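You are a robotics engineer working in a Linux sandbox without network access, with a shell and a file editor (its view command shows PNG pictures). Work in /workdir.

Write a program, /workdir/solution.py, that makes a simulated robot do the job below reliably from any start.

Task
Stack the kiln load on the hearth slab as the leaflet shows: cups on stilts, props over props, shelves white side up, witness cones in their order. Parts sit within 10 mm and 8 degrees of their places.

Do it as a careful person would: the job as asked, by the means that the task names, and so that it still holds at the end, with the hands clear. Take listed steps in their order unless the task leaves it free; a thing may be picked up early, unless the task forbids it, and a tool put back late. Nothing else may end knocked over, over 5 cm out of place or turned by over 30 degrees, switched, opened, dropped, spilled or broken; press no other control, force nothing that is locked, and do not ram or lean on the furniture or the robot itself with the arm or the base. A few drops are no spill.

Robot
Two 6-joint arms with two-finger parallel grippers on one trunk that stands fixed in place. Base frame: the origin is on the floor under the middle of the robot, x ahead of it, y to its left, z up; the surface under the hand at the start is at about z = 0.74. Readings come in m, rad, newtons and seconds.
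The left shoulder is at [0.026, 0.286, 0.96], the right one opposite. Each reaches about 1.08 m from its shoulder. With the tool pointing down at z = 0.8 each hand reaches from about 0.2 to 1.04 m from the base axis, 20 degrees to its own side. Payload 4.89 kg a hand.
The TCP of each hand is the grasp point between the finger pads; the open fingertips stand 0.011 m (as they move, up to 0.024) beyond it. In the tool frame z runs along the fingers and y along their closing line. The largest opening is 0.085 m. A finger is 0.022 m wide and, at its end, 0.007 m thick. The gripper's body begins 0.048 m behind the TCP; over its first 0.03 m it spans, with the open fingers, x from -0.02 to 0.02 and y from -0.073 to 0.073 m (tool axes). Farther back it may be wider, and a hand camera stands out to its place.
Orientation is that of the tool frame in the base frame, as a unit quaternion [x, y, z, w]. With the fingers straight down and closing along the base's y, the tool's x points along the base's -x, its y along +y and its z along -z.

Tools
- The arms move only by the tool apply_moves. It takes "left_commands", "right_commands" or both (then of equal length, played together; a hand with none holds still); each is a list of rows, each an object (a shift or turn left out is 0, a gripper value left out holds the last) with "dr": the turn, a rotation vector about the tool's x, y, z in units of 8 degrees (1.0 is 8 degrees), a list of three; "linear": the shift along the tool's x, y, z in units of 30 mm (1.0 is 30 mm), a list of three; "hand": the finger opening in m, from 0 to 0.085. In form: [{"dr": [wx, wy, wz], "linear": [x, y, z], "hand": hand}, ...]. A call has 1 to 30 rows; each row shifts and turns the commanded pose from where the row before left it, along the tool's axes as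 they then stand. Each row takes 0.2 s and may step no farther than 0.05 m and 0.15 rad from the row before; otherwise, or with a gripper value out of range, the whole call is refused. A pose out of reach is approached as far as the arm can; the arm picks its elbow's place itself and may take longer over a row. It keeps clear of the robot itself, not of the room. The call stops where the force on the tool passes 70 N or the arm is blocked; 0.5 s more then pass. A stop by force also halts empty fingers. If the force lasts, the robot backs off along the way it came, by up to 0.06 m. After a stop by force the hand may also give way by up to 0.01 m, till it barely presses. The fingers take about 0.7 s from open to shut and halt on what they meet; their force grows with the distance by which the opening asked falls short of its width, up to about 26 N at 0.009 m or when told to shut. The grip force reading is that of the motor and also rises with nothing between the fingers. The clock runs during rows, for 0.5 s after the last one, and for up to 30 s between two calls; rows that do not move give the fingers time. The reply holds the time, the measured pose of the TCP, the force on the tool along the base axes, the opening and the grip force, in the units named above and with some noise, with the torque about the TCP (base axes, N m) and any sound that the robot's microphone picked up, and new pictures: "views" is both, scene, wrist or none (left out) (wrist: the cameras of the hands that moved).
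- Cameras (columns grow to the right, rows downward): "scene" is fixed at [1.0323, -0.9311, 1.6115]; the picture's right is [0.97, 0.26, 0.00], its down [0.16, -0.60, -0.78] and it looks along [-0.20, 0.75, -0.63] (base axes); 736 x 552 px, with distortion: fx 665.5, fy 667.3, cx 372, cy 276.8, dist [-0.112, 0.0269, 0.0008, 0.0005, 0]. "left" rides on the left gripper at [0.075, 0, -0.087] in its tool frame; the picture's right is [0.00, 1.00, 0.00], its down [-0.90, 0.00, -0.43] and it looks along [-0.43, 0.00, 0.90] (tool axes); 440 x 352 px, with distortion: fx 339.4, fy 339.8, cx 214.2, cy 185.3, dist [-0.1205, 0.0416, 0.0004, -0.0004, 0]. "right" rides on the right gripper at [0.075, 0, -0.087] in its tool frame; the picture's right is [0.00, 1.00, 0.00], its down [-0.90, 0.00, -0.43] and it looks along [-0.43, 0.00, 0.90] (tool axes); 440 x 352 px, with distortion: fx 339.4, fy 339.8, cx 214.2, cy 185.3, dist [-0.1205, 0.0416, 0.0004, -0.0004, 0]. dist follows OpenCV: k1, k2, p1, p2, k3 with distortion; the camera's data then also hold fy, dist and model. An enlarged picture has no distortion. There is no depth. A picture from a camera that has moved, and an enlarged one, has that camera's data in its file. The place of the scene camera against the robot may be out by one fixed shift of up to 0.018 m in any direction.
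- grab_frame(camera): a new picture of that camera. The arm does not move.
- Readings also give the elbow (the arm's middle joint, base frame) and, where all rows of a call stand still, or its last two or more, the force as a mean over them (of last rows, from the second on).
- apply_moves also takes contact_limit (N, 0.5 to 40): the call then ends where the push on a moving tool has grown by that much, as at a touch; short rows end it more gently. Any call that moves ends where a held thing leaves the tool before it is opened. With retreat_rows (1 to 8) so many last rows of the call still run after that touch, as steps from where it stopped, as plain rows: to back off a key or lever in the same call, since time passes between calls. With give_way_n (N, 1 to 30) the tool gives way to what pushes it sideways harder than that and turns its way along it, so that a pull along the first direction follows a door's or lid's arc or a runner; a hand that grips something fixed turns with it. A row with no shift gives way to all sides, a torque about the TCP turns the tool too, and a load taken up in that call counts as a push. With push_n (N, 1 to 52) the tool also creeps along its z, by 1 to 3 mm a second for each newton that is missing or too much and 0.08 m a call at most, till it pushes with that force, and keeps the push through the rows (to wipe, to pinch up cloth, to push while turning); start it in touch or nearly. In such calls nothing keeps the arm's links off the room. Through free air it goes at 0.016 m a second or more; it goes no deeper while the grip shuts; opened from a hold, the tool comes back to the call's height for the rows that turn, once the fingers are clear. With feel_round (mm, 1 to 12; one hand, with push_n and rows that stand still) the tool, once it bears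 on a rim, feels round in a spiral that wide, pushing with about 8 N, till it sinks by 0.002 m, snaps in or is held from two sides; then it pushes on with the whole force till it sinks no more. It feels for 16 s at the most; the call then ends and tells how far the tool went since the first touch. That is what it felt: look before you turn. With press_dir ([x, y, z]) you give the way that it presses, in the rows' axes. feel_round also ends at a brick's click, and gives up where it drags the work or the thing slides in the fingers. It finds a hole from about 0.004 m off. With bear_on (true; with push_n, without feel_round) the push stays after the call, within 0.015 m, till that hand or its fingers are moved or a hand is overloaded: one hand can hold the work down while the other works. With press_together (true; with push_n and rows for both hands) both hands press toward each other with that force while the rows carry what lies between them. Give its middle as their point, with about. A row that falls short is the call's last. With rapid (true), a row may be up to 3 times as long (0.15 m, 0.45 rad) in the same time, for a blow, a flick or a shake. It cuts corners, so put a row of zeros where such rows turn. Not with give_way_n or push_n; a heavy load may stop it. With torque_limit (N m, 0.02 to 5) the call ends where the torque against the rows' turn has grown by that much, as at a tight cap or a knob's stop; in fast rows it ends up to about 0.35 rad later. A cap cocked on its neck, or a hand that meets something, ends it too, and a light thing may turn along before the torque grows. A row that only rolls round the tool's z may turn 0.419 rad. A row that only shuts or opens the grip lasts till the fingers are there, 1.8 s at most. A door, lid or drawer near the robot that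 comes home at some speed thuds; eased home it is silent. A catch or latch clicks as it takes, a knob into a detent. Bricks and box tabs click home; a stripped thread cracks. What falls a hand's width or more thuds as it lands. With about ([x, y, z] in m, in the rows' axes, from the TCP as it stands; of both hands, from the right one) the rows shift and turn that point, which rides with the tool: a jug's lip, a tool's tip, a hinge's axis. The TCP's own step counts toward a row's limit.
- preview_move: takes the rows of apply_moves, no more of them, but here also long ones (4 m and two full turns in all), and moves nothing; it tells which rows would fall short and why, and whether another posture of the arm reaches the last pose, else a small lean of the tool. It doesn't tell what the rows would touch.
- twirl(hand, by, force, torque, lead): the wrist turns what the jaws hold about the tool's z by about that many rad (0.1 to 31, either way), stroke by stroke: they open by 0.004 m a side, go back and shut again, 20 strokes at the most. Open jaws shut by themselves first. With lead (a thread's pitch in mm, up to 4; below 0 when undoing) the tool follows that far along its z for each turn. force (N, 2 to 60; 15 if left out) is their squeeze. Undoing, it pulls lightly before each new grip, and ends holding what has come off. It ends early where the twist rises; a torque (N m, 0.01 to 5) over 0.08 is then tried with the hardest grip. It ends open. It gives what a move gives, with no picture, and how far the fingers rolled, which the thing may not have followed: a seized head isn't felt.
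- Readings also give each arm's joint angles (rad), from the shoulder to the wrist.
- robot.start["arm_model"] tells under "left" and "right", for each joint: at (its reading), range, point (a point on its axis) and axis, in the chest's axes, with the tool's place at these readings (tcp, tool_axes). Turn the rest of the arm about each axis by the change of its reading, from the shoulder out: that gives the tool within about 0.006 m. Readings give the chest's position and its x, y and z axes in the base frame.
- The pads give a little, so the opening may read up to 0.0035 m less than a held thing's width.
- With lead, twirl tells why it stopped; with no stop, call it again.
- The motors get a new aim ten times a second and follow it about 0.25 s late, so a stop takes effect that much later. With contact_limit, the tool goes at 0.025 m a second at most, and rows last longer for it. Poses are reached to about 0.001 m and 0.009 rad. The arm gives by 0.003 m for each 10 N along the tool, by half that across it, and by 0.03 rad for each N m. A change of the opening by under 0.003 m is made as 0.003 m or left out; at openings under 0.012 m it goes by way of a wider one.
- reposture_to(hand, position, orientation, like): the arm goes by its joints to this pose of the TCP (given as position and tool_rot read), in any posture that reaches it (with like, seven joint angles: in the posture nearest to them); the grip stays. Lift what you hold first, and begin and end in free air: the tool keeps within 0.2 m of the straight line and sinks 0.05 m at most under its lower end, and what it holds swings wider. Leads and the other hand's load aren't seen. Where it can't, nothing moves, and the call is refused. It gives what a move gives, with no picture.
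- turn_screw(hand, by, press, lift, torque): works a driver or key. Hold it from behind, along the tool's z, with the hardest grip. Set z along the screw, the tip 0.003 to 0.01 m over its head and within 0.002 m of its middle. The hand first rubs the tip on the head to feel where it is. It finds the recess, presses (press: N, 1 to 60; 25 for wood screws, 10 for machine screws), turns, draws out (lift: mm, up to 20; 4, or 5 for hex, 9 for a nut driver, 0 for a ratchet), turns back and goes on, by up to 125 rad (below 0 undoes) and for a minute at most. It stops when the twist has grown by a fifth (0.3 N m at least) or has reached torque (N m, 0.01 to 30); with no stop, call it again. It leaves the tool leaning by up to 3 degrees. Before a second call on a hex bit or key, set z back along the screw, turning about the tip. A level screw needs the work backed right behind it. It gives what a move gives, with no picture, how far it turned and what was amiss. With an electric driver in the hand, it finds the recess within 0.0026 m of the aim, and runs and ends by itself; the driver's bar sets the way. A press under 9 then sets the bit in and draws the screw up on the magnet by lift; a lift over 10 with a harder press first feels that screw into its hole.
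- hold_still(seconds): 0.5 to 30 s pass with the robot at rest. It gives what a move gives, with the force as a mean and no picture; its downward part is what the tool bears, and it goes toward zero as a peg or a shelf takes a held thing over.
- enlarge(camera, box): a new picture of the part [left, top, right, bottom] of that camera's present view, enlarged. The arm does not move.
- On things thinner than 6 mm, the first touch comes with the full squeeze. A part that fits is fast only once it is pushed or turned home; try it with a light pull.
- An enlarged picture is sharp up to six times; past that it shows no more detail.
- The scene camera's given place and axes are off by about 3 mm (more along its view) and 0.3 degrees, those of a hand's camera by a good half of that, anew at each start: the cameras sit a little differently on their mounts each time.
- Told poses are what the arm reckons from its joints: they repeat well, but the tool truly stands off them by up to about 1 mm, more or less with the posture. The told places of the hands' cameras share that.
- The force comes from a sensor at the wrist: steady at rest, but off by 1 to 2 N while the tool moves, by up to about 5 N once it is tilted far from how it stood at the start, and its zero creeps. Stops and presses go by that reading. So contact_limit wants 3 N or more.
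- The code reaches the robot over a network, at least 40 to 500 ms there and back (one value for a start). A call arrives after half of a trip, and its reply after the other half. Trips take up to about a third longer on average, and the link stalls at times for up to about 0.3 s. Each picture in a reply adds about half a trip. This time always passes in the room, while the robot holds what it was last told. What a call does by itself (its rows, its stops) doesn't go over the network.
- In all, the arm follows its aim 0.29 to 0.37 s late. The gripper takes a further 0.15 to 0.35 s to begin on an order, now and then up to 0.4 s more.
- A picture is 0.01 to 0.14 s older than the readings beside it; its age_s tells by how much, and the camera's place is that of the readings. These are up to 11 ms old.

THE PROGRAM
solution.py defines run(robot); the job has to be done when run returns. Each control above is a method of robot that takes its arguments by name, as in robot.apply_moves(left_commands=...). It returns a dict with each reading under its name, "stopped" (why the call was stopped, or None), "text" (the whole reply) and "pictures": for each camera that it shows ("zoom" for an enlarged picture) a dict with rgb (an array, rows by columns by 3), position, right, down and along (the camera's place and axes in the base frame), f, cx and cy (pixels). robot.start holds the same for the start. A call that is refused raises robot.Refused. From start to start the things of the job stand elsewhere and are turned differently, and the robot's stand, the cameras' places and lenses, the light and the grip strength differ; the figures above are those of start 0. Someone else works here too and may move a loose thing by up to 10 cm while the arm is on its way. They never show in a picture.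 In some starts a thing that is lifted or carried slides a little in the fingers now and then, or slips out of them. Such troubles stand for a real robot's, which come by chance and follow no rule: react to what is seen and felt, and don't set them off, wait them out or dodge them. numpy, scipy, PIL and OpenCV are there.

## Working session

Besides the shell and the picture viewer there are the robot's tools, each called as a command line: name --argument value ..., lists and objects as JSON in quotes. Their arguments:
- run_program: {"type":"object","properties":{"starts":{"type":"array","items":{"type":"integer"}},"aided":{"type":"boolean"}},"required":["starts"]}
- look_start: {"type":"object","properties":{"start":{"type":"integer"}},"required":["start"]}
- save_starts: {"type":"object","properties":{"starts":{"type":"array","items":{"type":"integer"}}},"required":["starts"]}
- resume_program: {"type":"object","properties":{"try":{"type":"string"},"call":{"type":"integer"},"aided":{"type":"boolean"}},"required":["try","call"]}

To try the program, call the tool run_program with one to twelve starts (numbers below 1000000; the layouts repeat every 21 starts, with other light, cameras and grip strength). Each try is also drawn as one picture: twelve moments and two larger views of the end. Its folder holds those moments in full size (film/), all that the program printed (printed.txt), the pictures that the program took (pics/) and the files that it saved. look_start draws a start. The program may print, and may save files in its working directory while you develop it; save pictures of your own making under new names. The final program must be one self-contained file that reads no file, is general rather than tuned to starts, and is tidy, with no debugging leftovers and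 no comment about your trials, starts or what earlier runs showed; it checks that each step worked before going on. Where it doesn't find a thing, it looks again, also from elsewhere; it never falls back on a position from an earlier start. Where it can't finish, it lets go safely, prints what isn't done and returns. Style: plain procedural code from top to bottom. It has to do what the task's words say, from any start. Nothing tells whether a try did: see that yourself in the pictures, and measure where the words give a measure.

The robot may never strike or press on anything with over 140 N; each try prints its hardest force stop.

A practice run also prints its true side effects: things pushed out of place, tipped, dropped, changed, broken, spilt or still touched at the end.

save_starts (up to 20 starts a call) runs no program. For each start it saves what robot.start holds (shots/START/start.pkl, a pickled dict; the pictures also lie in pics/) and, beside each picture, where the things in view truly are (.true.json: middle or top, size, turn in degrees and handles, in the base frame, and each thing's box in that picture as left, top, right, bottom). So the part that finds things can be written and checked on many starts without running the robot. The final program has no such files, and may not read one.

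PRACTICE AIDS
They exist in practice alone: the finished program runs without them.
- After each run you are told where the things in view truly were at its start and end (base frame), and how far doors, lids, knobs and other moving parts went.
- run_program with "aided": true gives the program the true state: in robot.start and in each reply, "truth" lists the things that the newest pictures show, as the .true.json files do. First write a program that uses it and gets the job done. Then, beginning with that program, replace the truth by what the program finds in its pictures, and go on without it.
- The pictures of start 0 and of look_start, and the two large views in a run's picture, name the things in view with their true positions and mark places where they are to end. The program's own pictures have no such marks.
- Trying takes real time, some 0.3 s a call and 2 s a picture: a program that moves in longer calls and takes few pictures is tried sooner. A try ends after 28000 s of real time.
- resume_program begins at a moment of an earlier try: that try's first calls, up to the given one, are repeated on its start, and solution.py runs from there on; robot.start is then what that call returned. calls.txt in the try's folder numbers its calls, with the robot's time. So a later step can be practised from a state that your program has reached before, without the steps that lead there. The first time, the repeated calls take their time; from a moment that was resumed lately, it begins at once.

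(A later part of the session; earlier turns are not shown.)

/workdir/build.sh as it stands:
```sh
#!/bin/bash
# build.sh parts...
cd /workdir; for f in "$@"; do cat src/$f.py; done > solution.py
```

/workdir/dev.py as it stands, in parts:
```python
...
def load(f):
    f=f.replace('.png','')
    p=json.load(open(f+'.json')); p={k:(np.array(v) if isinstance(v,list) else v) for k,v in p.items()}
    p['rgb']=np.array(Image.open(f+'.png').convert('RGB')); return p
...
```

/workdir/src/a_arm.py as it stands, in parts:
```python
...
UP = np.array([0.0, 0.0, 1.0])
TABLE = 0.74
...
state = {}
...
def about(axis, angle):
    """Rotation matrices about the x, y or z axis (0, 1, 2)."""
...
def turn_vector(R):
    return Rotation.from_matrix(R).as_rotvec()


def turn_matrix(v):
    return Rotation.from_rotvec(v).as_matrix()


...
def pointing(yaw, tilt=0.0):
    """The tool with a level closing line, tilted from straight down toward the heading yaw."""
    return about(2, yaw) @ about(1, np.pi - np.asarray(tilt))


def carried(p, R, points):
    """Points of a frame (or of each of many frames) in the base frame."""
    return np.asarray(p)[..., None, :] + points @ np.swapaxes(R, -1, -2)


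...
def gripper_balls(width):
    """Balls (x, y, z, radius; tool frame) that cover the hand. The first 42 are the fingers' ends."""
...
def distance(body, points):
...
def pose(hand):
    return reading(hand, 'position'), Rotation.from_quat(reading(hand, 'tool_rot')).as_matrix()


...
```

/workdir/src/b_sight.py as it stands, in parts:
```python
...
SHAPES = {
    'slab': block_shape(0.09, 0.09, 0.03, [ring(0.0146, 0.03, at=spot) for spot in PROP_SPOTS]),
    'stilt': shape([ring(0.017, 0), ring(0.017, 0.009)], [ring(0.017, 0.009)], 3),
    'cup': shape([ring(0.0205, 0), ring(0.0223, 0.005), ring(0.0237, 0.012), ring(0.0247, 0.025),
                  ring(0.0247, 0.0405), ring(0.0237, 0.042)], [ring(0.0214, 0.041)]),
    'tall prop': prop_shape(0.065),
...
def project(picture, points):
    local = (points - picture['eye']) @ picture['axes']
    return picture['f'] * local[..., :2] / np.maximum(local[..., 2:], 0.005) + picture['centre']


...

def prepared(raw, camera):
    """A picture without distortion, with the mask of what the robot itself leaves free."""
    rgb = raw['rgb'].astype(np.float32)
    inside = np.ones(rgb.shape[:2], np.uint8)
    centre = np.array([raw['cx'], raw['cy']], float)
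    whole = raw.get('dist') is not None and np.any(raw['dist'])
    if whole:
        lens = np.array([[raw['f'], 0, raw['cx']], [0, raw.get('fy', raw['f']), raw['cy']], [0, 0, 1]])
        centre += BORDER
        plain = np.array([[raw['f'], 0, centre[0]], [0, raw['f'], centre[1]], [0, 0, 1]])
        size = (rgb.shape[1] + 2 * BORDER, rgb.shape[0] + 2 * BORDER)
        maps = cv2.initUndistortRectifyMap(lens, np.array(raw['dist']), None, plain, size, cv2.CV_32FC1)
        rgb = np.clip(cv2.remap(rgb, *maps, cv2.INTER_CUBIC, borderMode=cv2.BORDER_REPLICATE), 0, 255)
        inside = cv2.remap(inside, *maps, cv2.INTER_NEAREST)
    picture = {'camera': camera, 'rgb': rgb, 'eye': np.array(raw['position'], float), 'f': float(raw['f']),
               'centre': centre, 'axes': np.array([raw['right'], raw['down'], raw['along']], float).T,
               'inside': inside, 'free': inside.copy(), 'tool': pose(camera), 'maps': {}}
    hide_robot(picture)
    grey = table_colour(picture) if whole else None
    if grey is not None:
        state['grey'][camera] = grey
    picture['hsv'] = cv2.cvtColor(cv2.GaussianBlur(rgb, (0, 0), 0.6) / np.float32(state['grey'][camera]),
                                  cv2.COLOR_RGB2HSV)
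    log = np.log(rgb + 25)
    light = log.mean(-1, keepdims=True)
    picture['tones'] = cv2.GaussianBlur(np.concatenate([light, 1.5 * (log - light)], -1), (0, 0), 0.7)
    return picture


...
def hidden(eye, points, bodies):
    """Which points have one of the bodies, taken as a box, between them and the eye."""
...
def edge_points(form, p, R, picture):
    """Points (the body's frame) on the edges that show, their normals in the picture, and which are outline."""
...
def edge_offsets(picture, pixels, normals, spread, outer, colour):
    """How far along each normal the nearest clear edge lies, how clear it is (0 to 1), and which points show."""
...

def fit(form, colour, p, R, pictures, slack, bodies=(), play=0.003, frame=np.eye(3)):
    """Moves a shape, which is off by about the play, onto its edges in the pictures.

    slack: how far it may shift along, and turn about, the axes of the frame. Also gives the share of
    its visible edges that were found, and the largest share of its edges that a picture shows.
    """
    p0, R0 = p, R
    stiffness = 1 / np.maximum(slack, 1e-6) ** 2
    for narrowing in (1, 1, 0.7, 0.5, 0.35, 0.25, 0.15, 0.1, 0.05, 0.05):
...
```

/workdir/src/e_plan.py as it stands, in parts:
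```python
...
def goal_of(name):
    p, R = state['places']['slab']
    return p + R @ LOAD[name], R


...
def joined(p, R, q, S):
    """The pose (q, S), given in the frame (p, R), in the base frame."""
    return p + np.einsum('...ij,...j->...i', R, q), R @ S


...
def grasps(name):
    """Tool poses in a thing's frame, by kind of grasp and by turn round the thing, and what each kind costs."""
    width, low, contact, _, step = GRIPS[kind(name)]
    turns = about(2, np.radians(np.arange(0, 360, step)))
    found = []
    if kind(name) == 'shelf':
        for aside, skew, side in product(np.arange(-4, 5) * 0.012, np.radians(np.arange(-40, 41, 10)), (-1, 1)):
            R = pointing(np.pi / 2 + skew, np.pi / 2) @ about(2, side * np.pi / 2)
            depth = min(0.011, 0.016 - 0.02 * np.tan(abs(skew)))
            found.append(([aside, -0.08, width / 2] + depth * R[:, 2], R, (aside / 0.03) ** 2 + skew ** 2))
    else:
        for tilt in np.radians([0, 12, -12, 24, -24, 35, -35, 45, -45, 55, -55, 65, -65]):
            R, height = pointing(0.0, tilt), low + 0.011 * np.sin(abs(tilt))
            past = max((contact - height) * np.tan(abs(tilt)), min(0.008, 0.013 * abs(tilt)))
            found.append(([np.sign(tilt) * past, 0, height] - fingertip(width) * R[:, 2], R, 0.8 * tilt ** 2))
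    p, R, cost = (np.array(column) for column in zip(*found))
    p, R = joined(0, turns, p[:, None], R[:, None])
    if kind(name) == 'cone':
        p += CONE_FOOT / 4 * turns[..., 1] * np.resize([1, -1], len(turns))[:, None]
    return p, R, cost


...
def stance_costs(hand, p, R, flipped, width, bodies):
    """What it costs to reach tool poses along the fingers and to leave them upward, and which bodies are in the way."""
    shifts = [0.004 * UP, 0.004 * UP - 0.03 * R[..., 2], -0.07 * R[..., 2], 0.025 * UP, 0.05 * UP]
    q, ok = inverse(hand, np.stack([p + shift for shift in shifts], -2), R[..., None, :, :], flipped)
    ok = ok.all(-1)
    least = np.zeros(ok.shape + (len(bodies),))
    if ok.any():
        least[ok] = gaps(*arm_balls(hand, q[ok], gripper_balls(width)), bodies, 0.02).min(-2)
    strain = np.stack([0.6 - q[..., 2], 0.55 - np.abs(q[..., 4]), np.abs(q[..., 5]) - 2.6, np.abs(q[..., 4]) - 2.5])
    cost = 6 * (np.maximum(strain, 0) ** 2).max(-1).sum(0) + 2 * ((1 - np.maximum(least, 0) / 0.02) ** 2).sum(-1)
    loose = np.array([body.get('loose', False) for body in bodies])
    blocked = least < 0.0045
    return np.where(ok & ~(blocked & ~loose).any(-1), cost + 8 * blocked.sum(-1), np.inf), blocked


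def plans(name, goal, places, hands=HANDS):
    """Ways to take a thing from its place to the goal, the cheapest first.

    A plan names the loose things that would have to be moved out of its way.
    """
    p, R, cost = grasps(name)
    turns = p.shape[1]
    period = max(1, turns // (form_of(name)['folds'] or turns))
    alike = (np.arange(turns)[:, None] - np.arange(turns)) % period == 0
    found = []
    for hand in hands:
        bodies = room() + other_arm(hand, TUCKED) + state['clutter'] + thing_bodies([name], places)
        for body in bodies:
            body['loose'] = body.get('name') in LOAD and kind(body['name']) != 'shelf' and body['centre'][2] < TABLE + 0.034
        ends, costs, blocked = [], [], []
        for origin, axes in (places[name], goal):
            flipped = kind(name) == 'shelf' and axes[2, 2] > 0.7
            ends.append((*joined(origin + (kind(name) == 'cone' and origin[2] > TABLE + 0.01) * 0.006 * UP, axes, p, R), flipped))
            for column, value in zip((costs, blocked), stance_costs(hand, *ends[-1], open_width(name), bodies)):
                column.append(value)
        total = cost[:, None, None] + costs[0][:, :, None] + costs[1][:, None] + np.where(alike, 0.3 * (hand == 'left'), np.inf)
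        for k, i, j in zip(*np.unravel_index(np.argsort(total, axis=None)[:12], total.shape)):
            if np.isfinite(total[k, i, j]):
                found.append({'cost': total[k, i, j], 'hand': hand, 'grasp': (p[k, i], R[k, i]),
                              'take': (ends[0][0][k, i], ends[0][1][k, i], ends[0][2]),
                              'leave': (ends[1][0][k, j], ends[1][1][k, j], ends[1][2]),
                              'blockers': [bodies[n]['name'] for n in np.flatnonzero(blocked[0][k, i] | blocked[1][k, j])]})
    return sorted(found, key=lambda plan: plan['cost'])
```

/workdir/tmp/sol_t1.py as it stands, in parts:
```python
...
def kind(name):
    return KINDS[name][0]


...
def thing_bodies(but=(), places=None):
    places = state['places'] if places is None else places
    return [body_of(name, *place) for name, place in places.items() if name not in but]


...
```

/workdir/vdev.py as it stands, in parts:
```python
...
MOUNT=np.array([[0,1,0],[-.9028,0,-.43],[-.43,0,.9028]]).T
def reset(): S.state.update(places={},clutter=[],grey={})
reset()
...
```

```bash
cd /workdir; sleep 60; cat tmp/t1.out | cut -c1-150; ./build.sh a_arm b_sight c_world d_find e_plan z_t z_dev
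cat > tmp/t3.py <<'E'
from vdev import *
import time
from multiprocessing import Pool
cv2.setNumThreads(1)
def one(s):
    S.state.update(pickle.load(open(f'tmp/world{s}.pkl','rb'))); pl=dict(S.state['places']); t=time.time()
    d=lambda n:np.linalg.norm(pl[n][0]-pl['slab'][0])
    if d('first shelf')>d('second shelf'): pl['first shelf'],pl['second shelf']=pl['second shelf'],pl['first shelf']
    o=[]
    for n in S.LOAD:
        g=S.goal_of(n); P=S.plans(n,g,pl); tag=''.join(w[0] for w in n.split())[:3] if 'cone' not in n else n[:2]+'C'
        if not P: o.append(tag+':NONE')
        else:
            b=P[0]; tilt=np.degrees(np.arccos(-b['take'][1][2,2]))
            if b['cost']>2.5 or b['hand']=='left' or 'shelf' in n: o.append('%s:%s%.1f t%d%s'%(tag,b['hand'][0].upper(),b['cost'],round(tilt),b['blockers'] or '')+(' u%d'%round(1000*np.abs(b['grasp'][0][:2]).min()) if 'shelf' in n else ''))
        pl[n]=g
    return '%2d %.0fs '%(s,time.time()-t)+' | '.join(o)
with Pool(2) as p:
    for o in p.imap(one,range(21)): print(o)
E
OMP_NUM_THREADS=1 python3 -c "exec(open('tmp/t3.py').read())"
```

```text
 0 26s missing [] bad [] white [1.0, 0.9] weakest white stilt 0.92; false tan tall prop 1.00; clutter 8
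 1 26s missing [] bad [] white [1.0, 1.0] weakest black short prop 0.86; false black short prop 0.72; clutter 5
 2 25s missing [] bad [('second short prop', [466.0, 0.0])] white [1.0, 0.9] weakest white stilt 0.87; false purple cone 1.03; clutter 5
 3 25s missing [] bad [] white [0.9, 0.9] weakest white stilt 0.81; false purple cone 1.07; clutter 8
 4 25s missing [] bad [] white [0.8, 0.8] weakest tan tall prop 0.92; false tan tall prop 1.05; clutter 5
 5 24s missing [] bad [('second stilt', [2.0, 26.0])] white [1.0, 0.9] weakest white stilt 0.79; false pink cone 0.98; clutter 5
 6 25s missing [] bad [] white [0.9, 0.9] weakest white stilt 0.82; false pink cone 1.02; clutter 7
 7 26s missing [] bad [('second stilt', [2.0, 59.0])] white [0.9, 0.9] weakest white stilt 0.72; false yellow cone 1.08; clutter 5
 8 24s missing ['leaflet'] bad [] white [0.9, 1.0] weakest terracotta dish 0.83; false yellow cone 0.98; clutter 9
 9 25s missing [] bad [('first shelf', [19.0, 135.0])] white [1.0, 1.0] weakest white stilt 0.87; false black short prop 0.93; clutter 7
10 25s missing [] bad [] white [0.9, 0.8] weakest white stilt 0.96; false tan tall prop 1.05; clutter 7
11 24s missing [] bad [] white [1.0, 0.9] weakest white stilt 0.86; false yellow cone 1.06; clutter 5
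12 22s missing [] bad [] white [1.0, 1.0] weakest white stilt 0.97; false tan tall prop 1.08; clutter 8
13 21s missing [] bad [('slab', [6.0, -1.0]), ('yellow cone', [7.0, -2.0])] white [0.9, 1.0] weakest tan tall prop 0.79; false yellow cone 0.95; clutt
14 22s missing [] bad [] white [0.9, 1.0] weakest black short prop 0.85; false pink cone 1.05; clutter 7
15 22s missing [] bad [] white [0.9, 0.9] weakest white stilt 0.91; false pink cone 0.96; clutter 5
16 21s missing [] bad [] white [0.8, 0.9] weakest white stilt 0.79; false yellow cone 1.07; clutter 6
17 23s missing [] bad [] white [0.9, 0.8] weakest white stilt 0.83; false pink cone 1.06; clutter 7
18 23s missing [] bad [] white [0.9, 1.0] weakest white stilt 0.90; false yellow cone 1.06; clutter 4
19 23s missing [] bad [] white [1.0, 0.9] weakest white stilt 0.90; false purple cone 0.96; clutter 5
20 22s missing [] bad [('second stilt', [2.0, -56.0])] white [1.0, 0.9] weakest terracotta dish 0.88; false pink cone 1.05; clutter 7
 0 4s fs:R1.5 t70 u9 | ss:R0.4 t70 u9<string>:14: RuntimeWarning: invalid value encountered in arccos
multiprocessing.pool.RemoteTraceback: 
"""
Traceback (most recent call last):
  File "<string>", line 15, in one
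ValueError: cannot convert float NaN to integer
"""

The above exception was the direct cause of the following exception:

Traceback (most recent call last):
  File "<string>", line 1, in <module>
    exec(open('tmp/t3.py').read())
    ~~~~^^^^^^^^^^^^^^^^^^^^^^^^^^
  File "<string>", line 19, in <module>
ValueError: cannot convert float NaN to integer
```

```bash
cd /workdir; python3 - <<'E'
s=open('src/e_plan.py').read()
s=s.replace('''                column.append(value)
''','''                column.append(value)
            lever = np.sum(np.cross(ends[-1][0] + 0.008 * ends[-1][1][..., 2] - origin, UP) * ends[-1][1][..., 1], -1)
            costs[-1] += (kind(name) == 'shelf') * (lever / 0.02) ** 2
''')
open('src/e_plan.py','w').write(s)
E
./build.sh a_arm b_sight c_world d_find e_plan z_t z_dev
sed -i "s/np.arccos(-b\['take'\]\[1\]\[2,2\])/np.arccos(np.clip(-b['take'][1][2,2],-1,1))/" tmp/t3.py
python3 - <<'E'
import pickle
W=pickle.load(open('tmp/world8.pkl','rb')); W['places']['leaflet']=pickle.load(open('tmp/world1.pkl','rb'))['places']['leaflet']; W['clutter']=[c for c in W['clutter'] if c['centre'][0]+c['centre'][1]<0.6*2**.5]; pickle.dump(W,open('tmp/world8.pkl','wb'))
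E
OMP_NUM_THREADS=1 python3 -c "exec(open('tmp/t3.py').read())"
```

```text
 0 4s fs:R6.2 t40 u37 | ss:R0.6 t40 u1
 1 4s fs:R0.8 t40 u1 | piC:R2.5 t0 | ss:R0.7 t40 u1
 2 4s fs:R1.9 t40 u13 | ssp:NONE | ss:R10.7 t70 u3
 3 4s ss:R4.8 t45 | fs:R0.9 t40 u1 | ss:R0.5 t30 u2
 4 4s ttp:NONE | fs:R6.2 t40 u37 | ss:R0.5 t40 u1
 5 4s ttp:NONE | fs:R1.6 t30 u2 | piC:NONE | ss:R0.6 t40 u1
 6 5s fs:R1.8 t40 u1 | piC:NONE | ss:R0.7 t40 u1
 7 5s fs:R0.9 t40 u1 | piC:R11.4 t12['third short prop'] | ss:R0.6 t40 u1
 8 4s ss:R12.8 t45['first short prop'] | fs:R1.0 t40 u1 | ss:R1.4 t40 u13
 9 4s fs:R0.8 t40 u1 | ss:R0.9 t40 u1
10 5s fs:R0.6 t30 u2 | ss:R0.4 t30 u2
11 4s fs:R1.0 t40 u1 | ss:R0.6 t40 u1
12 4s fs:R0.8 t40 u1 | ss:R0.9 t40 u13
13 5s fs:R0.9 t40 u1 | ss:R10.7 t70 u3
14 4s fs:R0.7 t30 u2 | h:NONE | ss:R0.6 t40 u1
15 4s fs:R0.9 t40 u1 | puC:NONE | ss:R1.0 t40 u13
16 5s ttp:NONE | fs:R6.1 t40 u37 | puC:NONE | ss:R0.7 t40 u1
17 5s ttp:NONE | fs:R2.4 t30 u14 | ss:R0.4 t30 u2
18 4s fs:R6.5 t40 u37 | ssp:R2.7 t55 | ss:R11.3 t70 u3
19 4s fs:R0.8 t40 u1 | ssp:NONE | ss:R0.7 t40 u1
20 4s ftp:NONE | fs:R2.0 t40 u1 | ss:R1.5 t40 u13
```

```bash
cd /workdir; python3 - <<'E'
s=open('src/b_sight.py').read()
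old=s[s.index('def fit(form'):]
new='''def edge_errors(form, colour, p, R, picture, bodies, play):
    """For a shape that is off by about the play: points on its edges, how a shift of each changes its error
    in the picture, these errors, their weights, how well each point lies on an edge, and which points show."""
    points, normals, outer = edge_points(form, p, R, picture)
    points = carried(p, R, points)
    pixels = project(picture, points)
    depth = np.maximum((points - picture['eye']) @ picture['axes'][:, 2], 0.005)
    spread = np.clip(play * picture['f'] / np.median(depth), 1.2, 40)
    found, clear, shown = edge_offsets(picture, pixels, normals, spread, outer, colour)
    shown &= ~hidden(picture['eye'], points, bodies)
    lean = -np.sum(normals * (pixels - picture['centre']), axis=1)
    push = np.c_[picture['f'] * normals, lean] @ picture['axes'].T / depth[:, None]
    weight = clear * shown / (1 + (found / spread) ** 2) ** 2 / spread ** 2 * min(1, 60 / (shown.sum() + 1))
    near = max(1.5, 0.0003 * picture['f'] / np.median(depth))
    return points, push, found, weight, clear * shown * np.exp(-0.5 * (found / near) ** 2), shown


NARROWING = np.array([1, 1, 0.7, 0.5, 0.35, 0.25, 0.15, 0.1, 0.05, 0.05])


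def fit(form, colour, p, R, pictures, slack, bodies=(), play=0.003, frame=np.eye(3)):
    """Moves a shape, which is off by about the play, onto its edges in the pictures.

    slack: how far it may shift along, and turn about, the axes of the frame. Also gives the share of
    its visible edges that were found, and the largest share of its edges that a picture shows.
    """
    p0, R0 = p, R
    stiffness = 1 / np.maximum(slack, 1e-6) ** 2
    for blur in play * NARROWING:
        H = np.diag(stiffness)
        g = -stiffness * np.r_[(p - p0) @ frame, turn_vector(R @ R0.T) @ frame]
        good, seen, visible = 0.0, 0, 0.0
        for picture in pictures:
            points, push, found, weight, hits, shown = edge_errors(form, colour, p, R, picture, bodies, blur)
            J = np.c_[push @ frame, np.cross(points - p, push) @ frame]
            H, g = H + J.T @ (J * weight[:, None]), g + J.T @ (found * weight)
            good, seen, visible = good + hits.sum(), seen + shown.sum(), max(visible, shown.mean())
        step = np.linalg.solve(H, g)
        p, R = p + frame @ step[:3], turn_matrix(frame @ step[3:]) @ R
    return p, R, good / max(seen, 1), visible
'''
s=s.replace(old,new)
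s=s.replace('''def prepared(raw, camera):''','''def remount(picture):
    """Corrects the told place of a picture's camera by what is known of its mount."""
    tool, mount = picture['tool'][1], state['mount'][picture['camera']]
    picture['eye'] = picture['told'][0] + tool @ mount[:3]
    picture['axes'] = turn_matrix(tool @ mount[3:]) @ picture['told'][1]


def prepared(raw, camera):''')
s=s.replace('''    picture = {'camera': camera, 'rgb': rgb, 'eye': np.array(raw['position'], float), 'f': float(raw['f']),
               'centre': centre, 'axes': np.array([raw['right'], raw['down'], raw['along']], float).T,
               'inside': inside, 'free': inside.copy(), 'tool': pose(camera), 'maps': {}}
''','''    picture = {'camera': camera, 'rgb': rgb, 'f': float(raw['f']), 'centre': centre, 'tool': pose(camera),
               'told': (np.array(raw['position']), np.array([raw['right'], raw['down'], raw['along']]).T),
               'inside': inside, 'free': inside.copy(), 'maps': {}}
    remount(picture)
''')
open('src/b_sight.py','w').write(s)

s=open('src/d_find.py').read()
s+='''

def calibrate(hand, pictures):
    """Finds how a hand's camera sits on its mount, from pictures of the slab that it took from all sides."""
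    p, R = state['places']['slab']
    stiffness = 1 / np.array([0.01, 0.01, 0.05] + [0.002] * 3 + [0.003] * 3) ** 2
    for blur in 0.006 * NARROWING:
        H, g = np.diag(stiffness), -stiffness * np.r_[0, 0, 0, state['mount'][hand]]
        p[2] = TABLE
        for picture in pictures:
            points, push, found, weight = edge_errors(SHAPES['slab'], 'cream', p, R, picture,
                                                      thing_bodies(['slab']), blur)[:4]
            tool = picture['tool'][1]
            J = np.c_[push[:, :2], np.cross(points - p, push)[:, 2],
                      -push @ tool, -np.cross(points - picture['eye'], push) @ tool]
            H, g = H + J.T @ (J * weight[:, None]), g + J.T @ (found * weight)
        step = np.linalg.solve(H, g)
        p, R = p + np.r_[step[:2], 0], about(2, step[2]) @ R
        state['mount'][hand] += step[3:]
        for picture in pictures:
            remount(picture)
    return p, R
'''
open('src/d_find.py','w').write(s)
s=open('vdev.py').read()
s=s.replace("grey={})","grey={},mount={h:np.zeros(6) for h in S.HANDS},held={})")
open('vdev.py','w').write(s)
s=open('src/e_plan.py').read()
s=s.replace("np.radians(np.arange(-40, 41, 10))","np.radians(np.arange(-60, 61, 10))").replace("depth = min(0.011, 0.016 - 0.02 * np.tan(abs(skew)))","depth = min(0.016, 0.042 - 0.02 * np.tan(abs(skew)))").replace("cost + 8 * blocked","cost + 3 * blocked").replace("2 * ((1 - np.maximum(least, 0) / 0.02) ** 2).sum(-1)","2 * ((1 - np.maximum(least, 0.0045) / 0.02) ** 2).sum(-1)")
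open('src/e_plan.py','w').write(s)
E
./build.sh a_arm b_sight c_world d_find e_plan z_t z_dev;OMP_NUM_THREADS=1 python3 -c "exec(open('tmp/t3.py').read())"; python3 - <<'E'
from dev import *
for s in list(range(21))+[42,2100,210000,999999]:
    try:
        T=json.load(open(f'/workdir/shots/{s}/pics/000_scene.true.json'))['things']; print([t['centre'][2] for t in T if 'slab' in t['name']],end=' ')
    except Exception as e: print(e)
E
```

```text
 0 5s fs:NONE | ss:R1.1 t40 u2
 1 6s fs:NONE | piC:R2.5 t0 | ss:R1.1 t40 u2
 2 5s fs:NONE | ssp:NONE | ss:R8.8 t70 u7
 3 5s ss:R4.8 t45 | fs:NONE | ss:R0.7 t30 u4
 4 5s ttp:NONE | fs:NONE | ss:R1.3 t40 u2
 5 4s ttp:NONE | fs:NONE | piC:NONE | ss:R1.0 t40 u2
 6 5s fs:NONE | piC:NONE | ss:R1.1 t40 u2
 7 5s fs:NONE | piC:R6.2 t12['third short prop'] | ss:R1.0 t40 u2
 8 4s ss:R7.0 t45['first short prop'] | fs:NONE | ss:R1.9 t50 u0
 9 5s fs:R8.8 t70 u7 | ss:R1.3 t40 u2
10 5s fs:R1.4 t20 u7 | ss:R0.6 t20 u7
11 4s fs:NONE | ss:R1.1 t40 u2
12 4s fs:NONE | ss:R1.3 t40 u2
13 5s fs:NONE | ss:R2.7 t60 u6
14 5s fs:R3.4 t20 u19 | h:NONE | ss:R1.0 t30 u4
15 4s fs:NONE | puC:NONE | ss:R1.4 t40 u2
16 5s ttp:NONE | fs:NONE | puC:NONE | ss:R1.3 t40 u2
17 5s ttp:NONE | fs:NONE | ss:R0.6 t30 u4
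18 4s fs:NONE | ssp:R2.7 t55 | ss:R9.6 t60 u8
19 5s fs:NONE | ssp:NONE | ss:R1.1 t40 u2
20 5s ftp:NONE | fs:NONE | ss:R2.0 t50 u0
[0.755] [0.755] [0.755] [0.755] [0.755] [0.755] [0.755] [0.755] [0.755] [0.755] [0.755] [0.755] [0.755] [0.755] [0.755] [0.755] [0.755] [0.755] [0.755] [0.755] [0.755] [0.755] [0.755] [0.755] [0.755] 
```

```bash
cd /workdir; cat > tmp/t2.py <<'E'
from vdev import *
S.state.update(pickle.load(open(f'tmp/world1.pkl','rb'))); pl=dict(S.state['places'])
for n in list(S.LOAD)[:7]: pl[n]=S.goal_of(n)
pl={n:pl[n] for n in list(S.LOAD)[:7]+['slab']}
B=S.thing_bodies((),pl); g=S.goal_of('first shelf')
for w in (0.023,0.017):
 for depth in (0.016,0.008,0.0,-0.006):
  print('width',w,'depth',depth)
  for sk in (0,20,30,40,50,60):
    o=[]
    for u in (-.024,-.012,0,.012,.024):
        R=S.pointing(np.pi/2+np.radians(sk),np.pi/2)@S.about(2,np.pi/2); p=np.array([u,-.08,.0045])+depth*R[:,2]
        p,R=S.joined(*g,p,R); b=S.gripper_balls(w); c=S.carried(p+.004*S.UP,R,b[:,:3])
        D=np.array([S.distance(x,c)-b[:,3] for x in B]); i,j=np.unravel_index(D.argmin(),D.shape)
        o.append('%5.1f %s%d'%(D.min()*1000,B[i]['name'][:3],j))
    print(sk,o)
print(S.gripper_balls(.023)[42:60])
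E
python3 - < tmp/t2.py
```

```text
width 0.023 depth 0.016
0 [' 11.7 sec12', ' 22.6 sec43', ' 24.3 sla50', ' 22.6 thi42', ' 11.7 thi2']
20 ['  2.8 sec11', ' 14.0 sec10', ' 22.9 sla50', ' 19.6 thi42', '  9.7 thi42']
30 [' -3.0 sec10', '  7.7 sec10', ' 19.2 sec10', ' 18.6 thi42', '  8.5 thi42']
40 [' -9.4 sec10', '  2.1 sec10', ' 13.9 sec10', ' 17.1 thi44', '  7.6 thi42']
50 ['-10.0 sec10', ' -1.7 sec10', ' 10.2 sec10', ' 13.2 thi44', '  6.4 thi44']
60 ['-10.1 thi58', ' -4.7 thi58', '  4.2 thi58', '  9.2 thi46', '  2.3 thi44']
width 0.023 depth 0.008
0 [' 11.7 sec11', ' 23.7 sec11', ' 28.5 sla50', ' 23.7 thi1', ' 11.7 thi1']
20 ['  2.8 sec10', ' 14.6 sec10', ' 26.2 sla50', ' 21.7 thi42', ' 13.4 thi42']
30 [' -1.7 sec10', ' 10.3 sec10', ' 22.3 sec10', ' 19.0 thi42', ' 10.5 thi42']
40 [' -4.8 sec10', '  7.1 sec10', ' 19.0 sec10', ' 16.7 thi42', '  7.9 thi42']
50 [' -5.1 sec10', '  5.5 sec10', ' 17.1 sec10', ' 13.7 thi44', '  5.5 thi42']
60 [' -4.3 sec5', '  3.0 thi58', ' 12.2 thi58', '  8.4 thi44', '  3.7 thi42']
width 0.023 depth 0.0
0 [' 11.7 sec10', ' 23.7 sec10', ' 31.6 sla48', ' 23.7 thi0', ' 11.7 thi0']
20 ['  5.2 sec10', ' 17.1 sec10', ' 29.1 sec10', ' 25.1 thi42', ' 16.4 thi2']
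30 ['  3.1 sec10', ' 14.8 sec10', ' 26.6 sec10', ' 21.0 thi42', ' 14.3 thi42']
40 ['  2.3 sec10', ' 13.4 sec10', ' 25.0 sec10', ' 17.0 thi42', ' 10.2 thi42']
50 ['  2.9 sec10', ' 13.2 sec10', ' 21.1 thi44', ' 13.3 thi42', '  6.1 thi42']
60 ['  2.9 thi58', ' 10.7 thi58', ' 14.6 thi44', '  9.0 thi44', '  2.3 thi42']
width 0.023 depth -0.006
0 [' 12.1 sec10', ' 24.0 sec10', ' 34.3 sla48', ' 24.0 thi0', ' 12.1 thi0']
20 ['  8.6 sec10', ' 20.1 sec10', ' 31.8 sec10', ' 27.8 thi2', ' 16.4 thi1']
30 ['  7.8 sec10', ' 19.0 sec10', ' 30.5 sec10', ' 23.3 thi42', ' 16.9 thi2']
40 ['  8.0 sec10', ' 18.6 sec10', ' 26.0 thi42', ' 18.2 thi42', ' 13.0 thi42']
50 ['  8.9 sec10', ' 19.0 sec10', ' 21.3 thi42', ' 13.3 thi42', '  8.0 thi42']
60 ['  8.4 thi58', ' 16.6 thi58', ' 14.4 thi44', '  8.7 thi42', '  3.0 thi42']
width 0.017 depth 0.016
0 [' 11.7 sec12', ' 22.4 sec43', ' 26.0 sla50', ' 22.4 thi42', ' 11.7 thi2']
20 ['  2.8 sec11', ' 14.0 sec10', ' 24.6 sla52', ' 19.5 thi42', '  9.7 thi42']
30 [' -3.0 sec10', '  7.6 sec10', ' 19.1 sec10', ' 18.6 thi42', '  8.4 thi42']
40 [' -7.0 sec10', '  1.9 sec10', ' 13.8 sec10', ' 17.1 thi44', '  7.6 thi42']
50 [' -7.0 sec5', ' -1.9 sec10', ' 10.1 sec10', ' 13.2 thi44', '  6.3 thi44']
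60 ['-10.1 thi58', ' -4.7 thi58', '  4.2 thi58', '  9.2 thi46', '  2.3 thi44']
width 0.017 depth 0.008
0 [' 11.7 sec11', ' 23.7 sec11', ' 29.9 sla50', ' 23.7 thi1', ' 11.7 thi1']
20 ['  2.8 sec10', ' 14.5 sec10', ' 26.4 sec10', ' 21.6 thi42', ' 13.3 thi42']
30 [' -1.8 sec10', ' 10.2 sec10', ' 22.2 sec10', ' 19.0 thi42', ' 10.4 thi42']
40 [' -5.0 sec10', '  6.9 sec10', ' 18.8 sec10', ' 16.7 thi42', '  7.8 thi42']
50 [' -5.3 sec10', '  5.3 sec10', ' 16.9 sec10', ' 13.6 thi44', '  5.5 thi42']
60 [' -4.5 sec5', '  3.0 thi58', ' 12.2 thi58', '  8.4 thi44', '  3.8 thi44']
width 0.017 depth 0.0
0 [' 11.7 sec10', ' 23.7 sec10', ' 34.2 sla48', ' 23.7 thi0', ' 11.7 thi0']
20 ['  5.1 sec10', ' 17.0 sec10', ' 29.0 sec10', ' 24.9 thi42', ' 16.4 thi2']
30 ['  2.9 sec10', ' 14.6 sec10', ' 26.5 sec10', ' 20.9 thi42', ' 14.1 thi42']
40 ['  2.1 sec10', ' 13.2 sec10', ' 24.8 sec10', ' 17.0 thi42', ' 10.1 thi42']
50 ['  2.7 sec10', ' 12.9 sec10', ' 21.1 thi44', ' 13.3 thi42', '  6.1 thi42']
60 ['  2.9 thi58', ' 10.7 thi58', ' 14.6 thi44', '  8.9 thi44', '  2.3 thi42']
width 0.017 depth -0.006
0 [' 12.1 sec10', ' 24.0 sec10', ' 35.9 sec10', ' 24.0 thi0', ' 12.1 thi0']
20 ['  8.4 sec10', ' 19.9 sec10', ' 31.7 sec10', ' 27.7 thi2', ' 16.4 thi1']
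30 ['  7.6 sec10', ' 18.8 sec10', ' 30.4 sec10', ' 23.2 thi42', ' 16.9 thi2']
40 ['  7.7 sec10', ' 18.4 sec10', ' 25.9 thi42', ' 18.2 thi42', ' 12.9 thi42']
50 ['  8.7 sec10', ' 18.8 sec10', ' 21.4 thi42', ' 13.3 thi42', '  7.9 thi42']
60 ['  8.4 thi58', ' 16.6 thi58', ' 14.4 thi44', '  8.7 thi42', '  2.9 thi42']
[[-0.011  -0.0195 -0.0208  0.009 ]
 [ 0.011  -0.0195 -0.0208  0.009 ]
 [-0.011  -0.0175 -0.0378  0.009 ]
 [ 0.011  -0.0175 -0.0378  0.009 ]
 [-0.011  -0.0156 -0.0548  0.009 ]
 [ 0.011  -0.0156 -0.0548  0.009 ]
 [-0.006  -0.0355 -0.0268  0.01  ]
 [ 0.006  -0.0355 -0.0268  0.01  ]
 [-0.006  -0.0427 -0.041   0.01  ]
 [ 0.006  -0.0427 -0.041   0.01  ]
 [-0.006  -0.05   -0.0556  0.01  ]
 [ 0.006  -0.05   -0.0556  0.01  ]
 [-0.006  -0.0572 -0.0698  0.01  ]
 [ 0.006  -0.0572 -0.0698  0.01  ]
 [ 0.     -0.01   -0.068   0.022 ]
 [ 0.     -0.027  -0.088   0.023 ]
 [-0.044  -0.01   -0.093   0.018 ]
 [-0.044  -0.01   -0.115   0.018 ]]
```

```bash
cd /workdir; python3 - <<'E'
s=open('src/e_plan.py').read()
old=s[s.index("        for aside, skew, side in product"):s.index("    else:\n        for tilt")]
new='''        for aside, skew, depth, side in product(np.arange(-4, 5) * 0.012, np.radians(np.arange(-60, 61, 10)),
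                                                (0.012, 0.005, -0.002), (-1, 1)):
            R = pointing(np.pi / 2 + skew, np.pi / 2) @ about(2, side * np.pi / 2)
            found.append(([aside, -0.08, width / 2] + min(depth, 0.04 - 0.02 * np.tan(abs(skew))) * R[:, 2], R,
                          (aside / 0.03) ** 2 + skew ** 2 + 50 * (0.012 - depth)))
'''
s=s.replace(old,new)
open('src/e_plan.py','w').write(s)
E
sed -i "s/+(' u%d'.*if 'shelf' in n else '')/+(' %s'%np.round(1000*b['grasp'][0][:2]) if 'shelf' in n else '')/" tmp/t3.py
./build.sh a_arm b_sight c_world d_find e_plan z_t z_dev;OMP_NUM_THREADS=1 python3 -c "exec(open('tmp/t3.py').read())"
```

```text
 0 7s fs:R4.2 t60 [-81.  14.] | ss:R0.9 t40 [-71.   4.]
 1 7s fs:R1.3 t30 [-82.   1.] | piC:R2.5 t0 | ss:R0.9 t40 [-71.   4.]
 2 6s fs:R2.6 t40 [-82.  13.] | ssp:NONE | ss:R3.3 t60 [-77.   7.]
 3 7s ss:R4.8 t45 | fs:R1.5 t40 [-82.   1.] | ss:R0.6 t30 [-70.   6.]
 4 6s ttp:NONE | fs:R6.7 t30 [-82.  37.] | ss:R1.0 t40 [-71.   4.]
 5 6s ttp:NONE | fs:R2.0 t30 [-76.  -2.] | piC:NONE | ss:R0.9 t40 [-71.   4.]
 6 7s fs:R2.2 t30 [-82.   1.] | piC:NONE | ss:R0.9 t40 [-71.   4.]
 7 7s fs:R1.2 t30 [-82.   1.] | piC:R6.2 t12['third short prop'] | ss:R0.9 t40 [-71.   4.]
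 8 6s ss:R7.0 t45['first short prop'] | fs:R1.6 t40 [-82.   1.] | ss:R1.7 t50 [-77.   8.]
 9 7s fs:R1.1 t30 [-82.   1.] | ss:R1.1 t40 [-71.   4.]
10 7s fs:R0.7 t20 [-75.  -2.] | ss:R0.5 t20 [-69.   8.]
11 6s fs:R1.6 t40 [-82.   1.] | ss:R0.9 t40 [-71.   4.]
12 6s fs:R1.4 t40 [-82.   1.] | ss:R1.1 t40 [-71.   4.]
13 6s fs:R1.5 t40 [-82.   1.] | ss:R2.4 t50 [-77.   8.]
14 6s fs:R1.1 t30 [-82.   1.] | h:NONE | ss:R0.9 t40 [-71.   4.]
15 6s fs:R1.5 t40 [-82.   1.] | puC:NONE | ss:R1.2 t40 [-71.   4.]
16 6s ttp:NONE | fs:R6.7 t30 [-82.  37.] | puC:NONE | ss:R1.1 t40 [-71.   4.]
17 6s ttp:NONE | fs:R2.2 t30 [-82. -11.] | ss:R0.6 t30 [-70.   6.]
18 5s fs:R3.3 t50 [-81.   2.] | ssp:R2.7 t55 | ss:R10.5 t60 [ 6. 70.]
19 6s fs:R1.2 t30 [-82.   1.] | ssp:NONE | ss:R0.9 t40 [-71.   4.]
20 7s ftp:NONE | fs:R2.6 t40 [-82.   1.] | ss:R1.7 t50 [-77.   8.]
```

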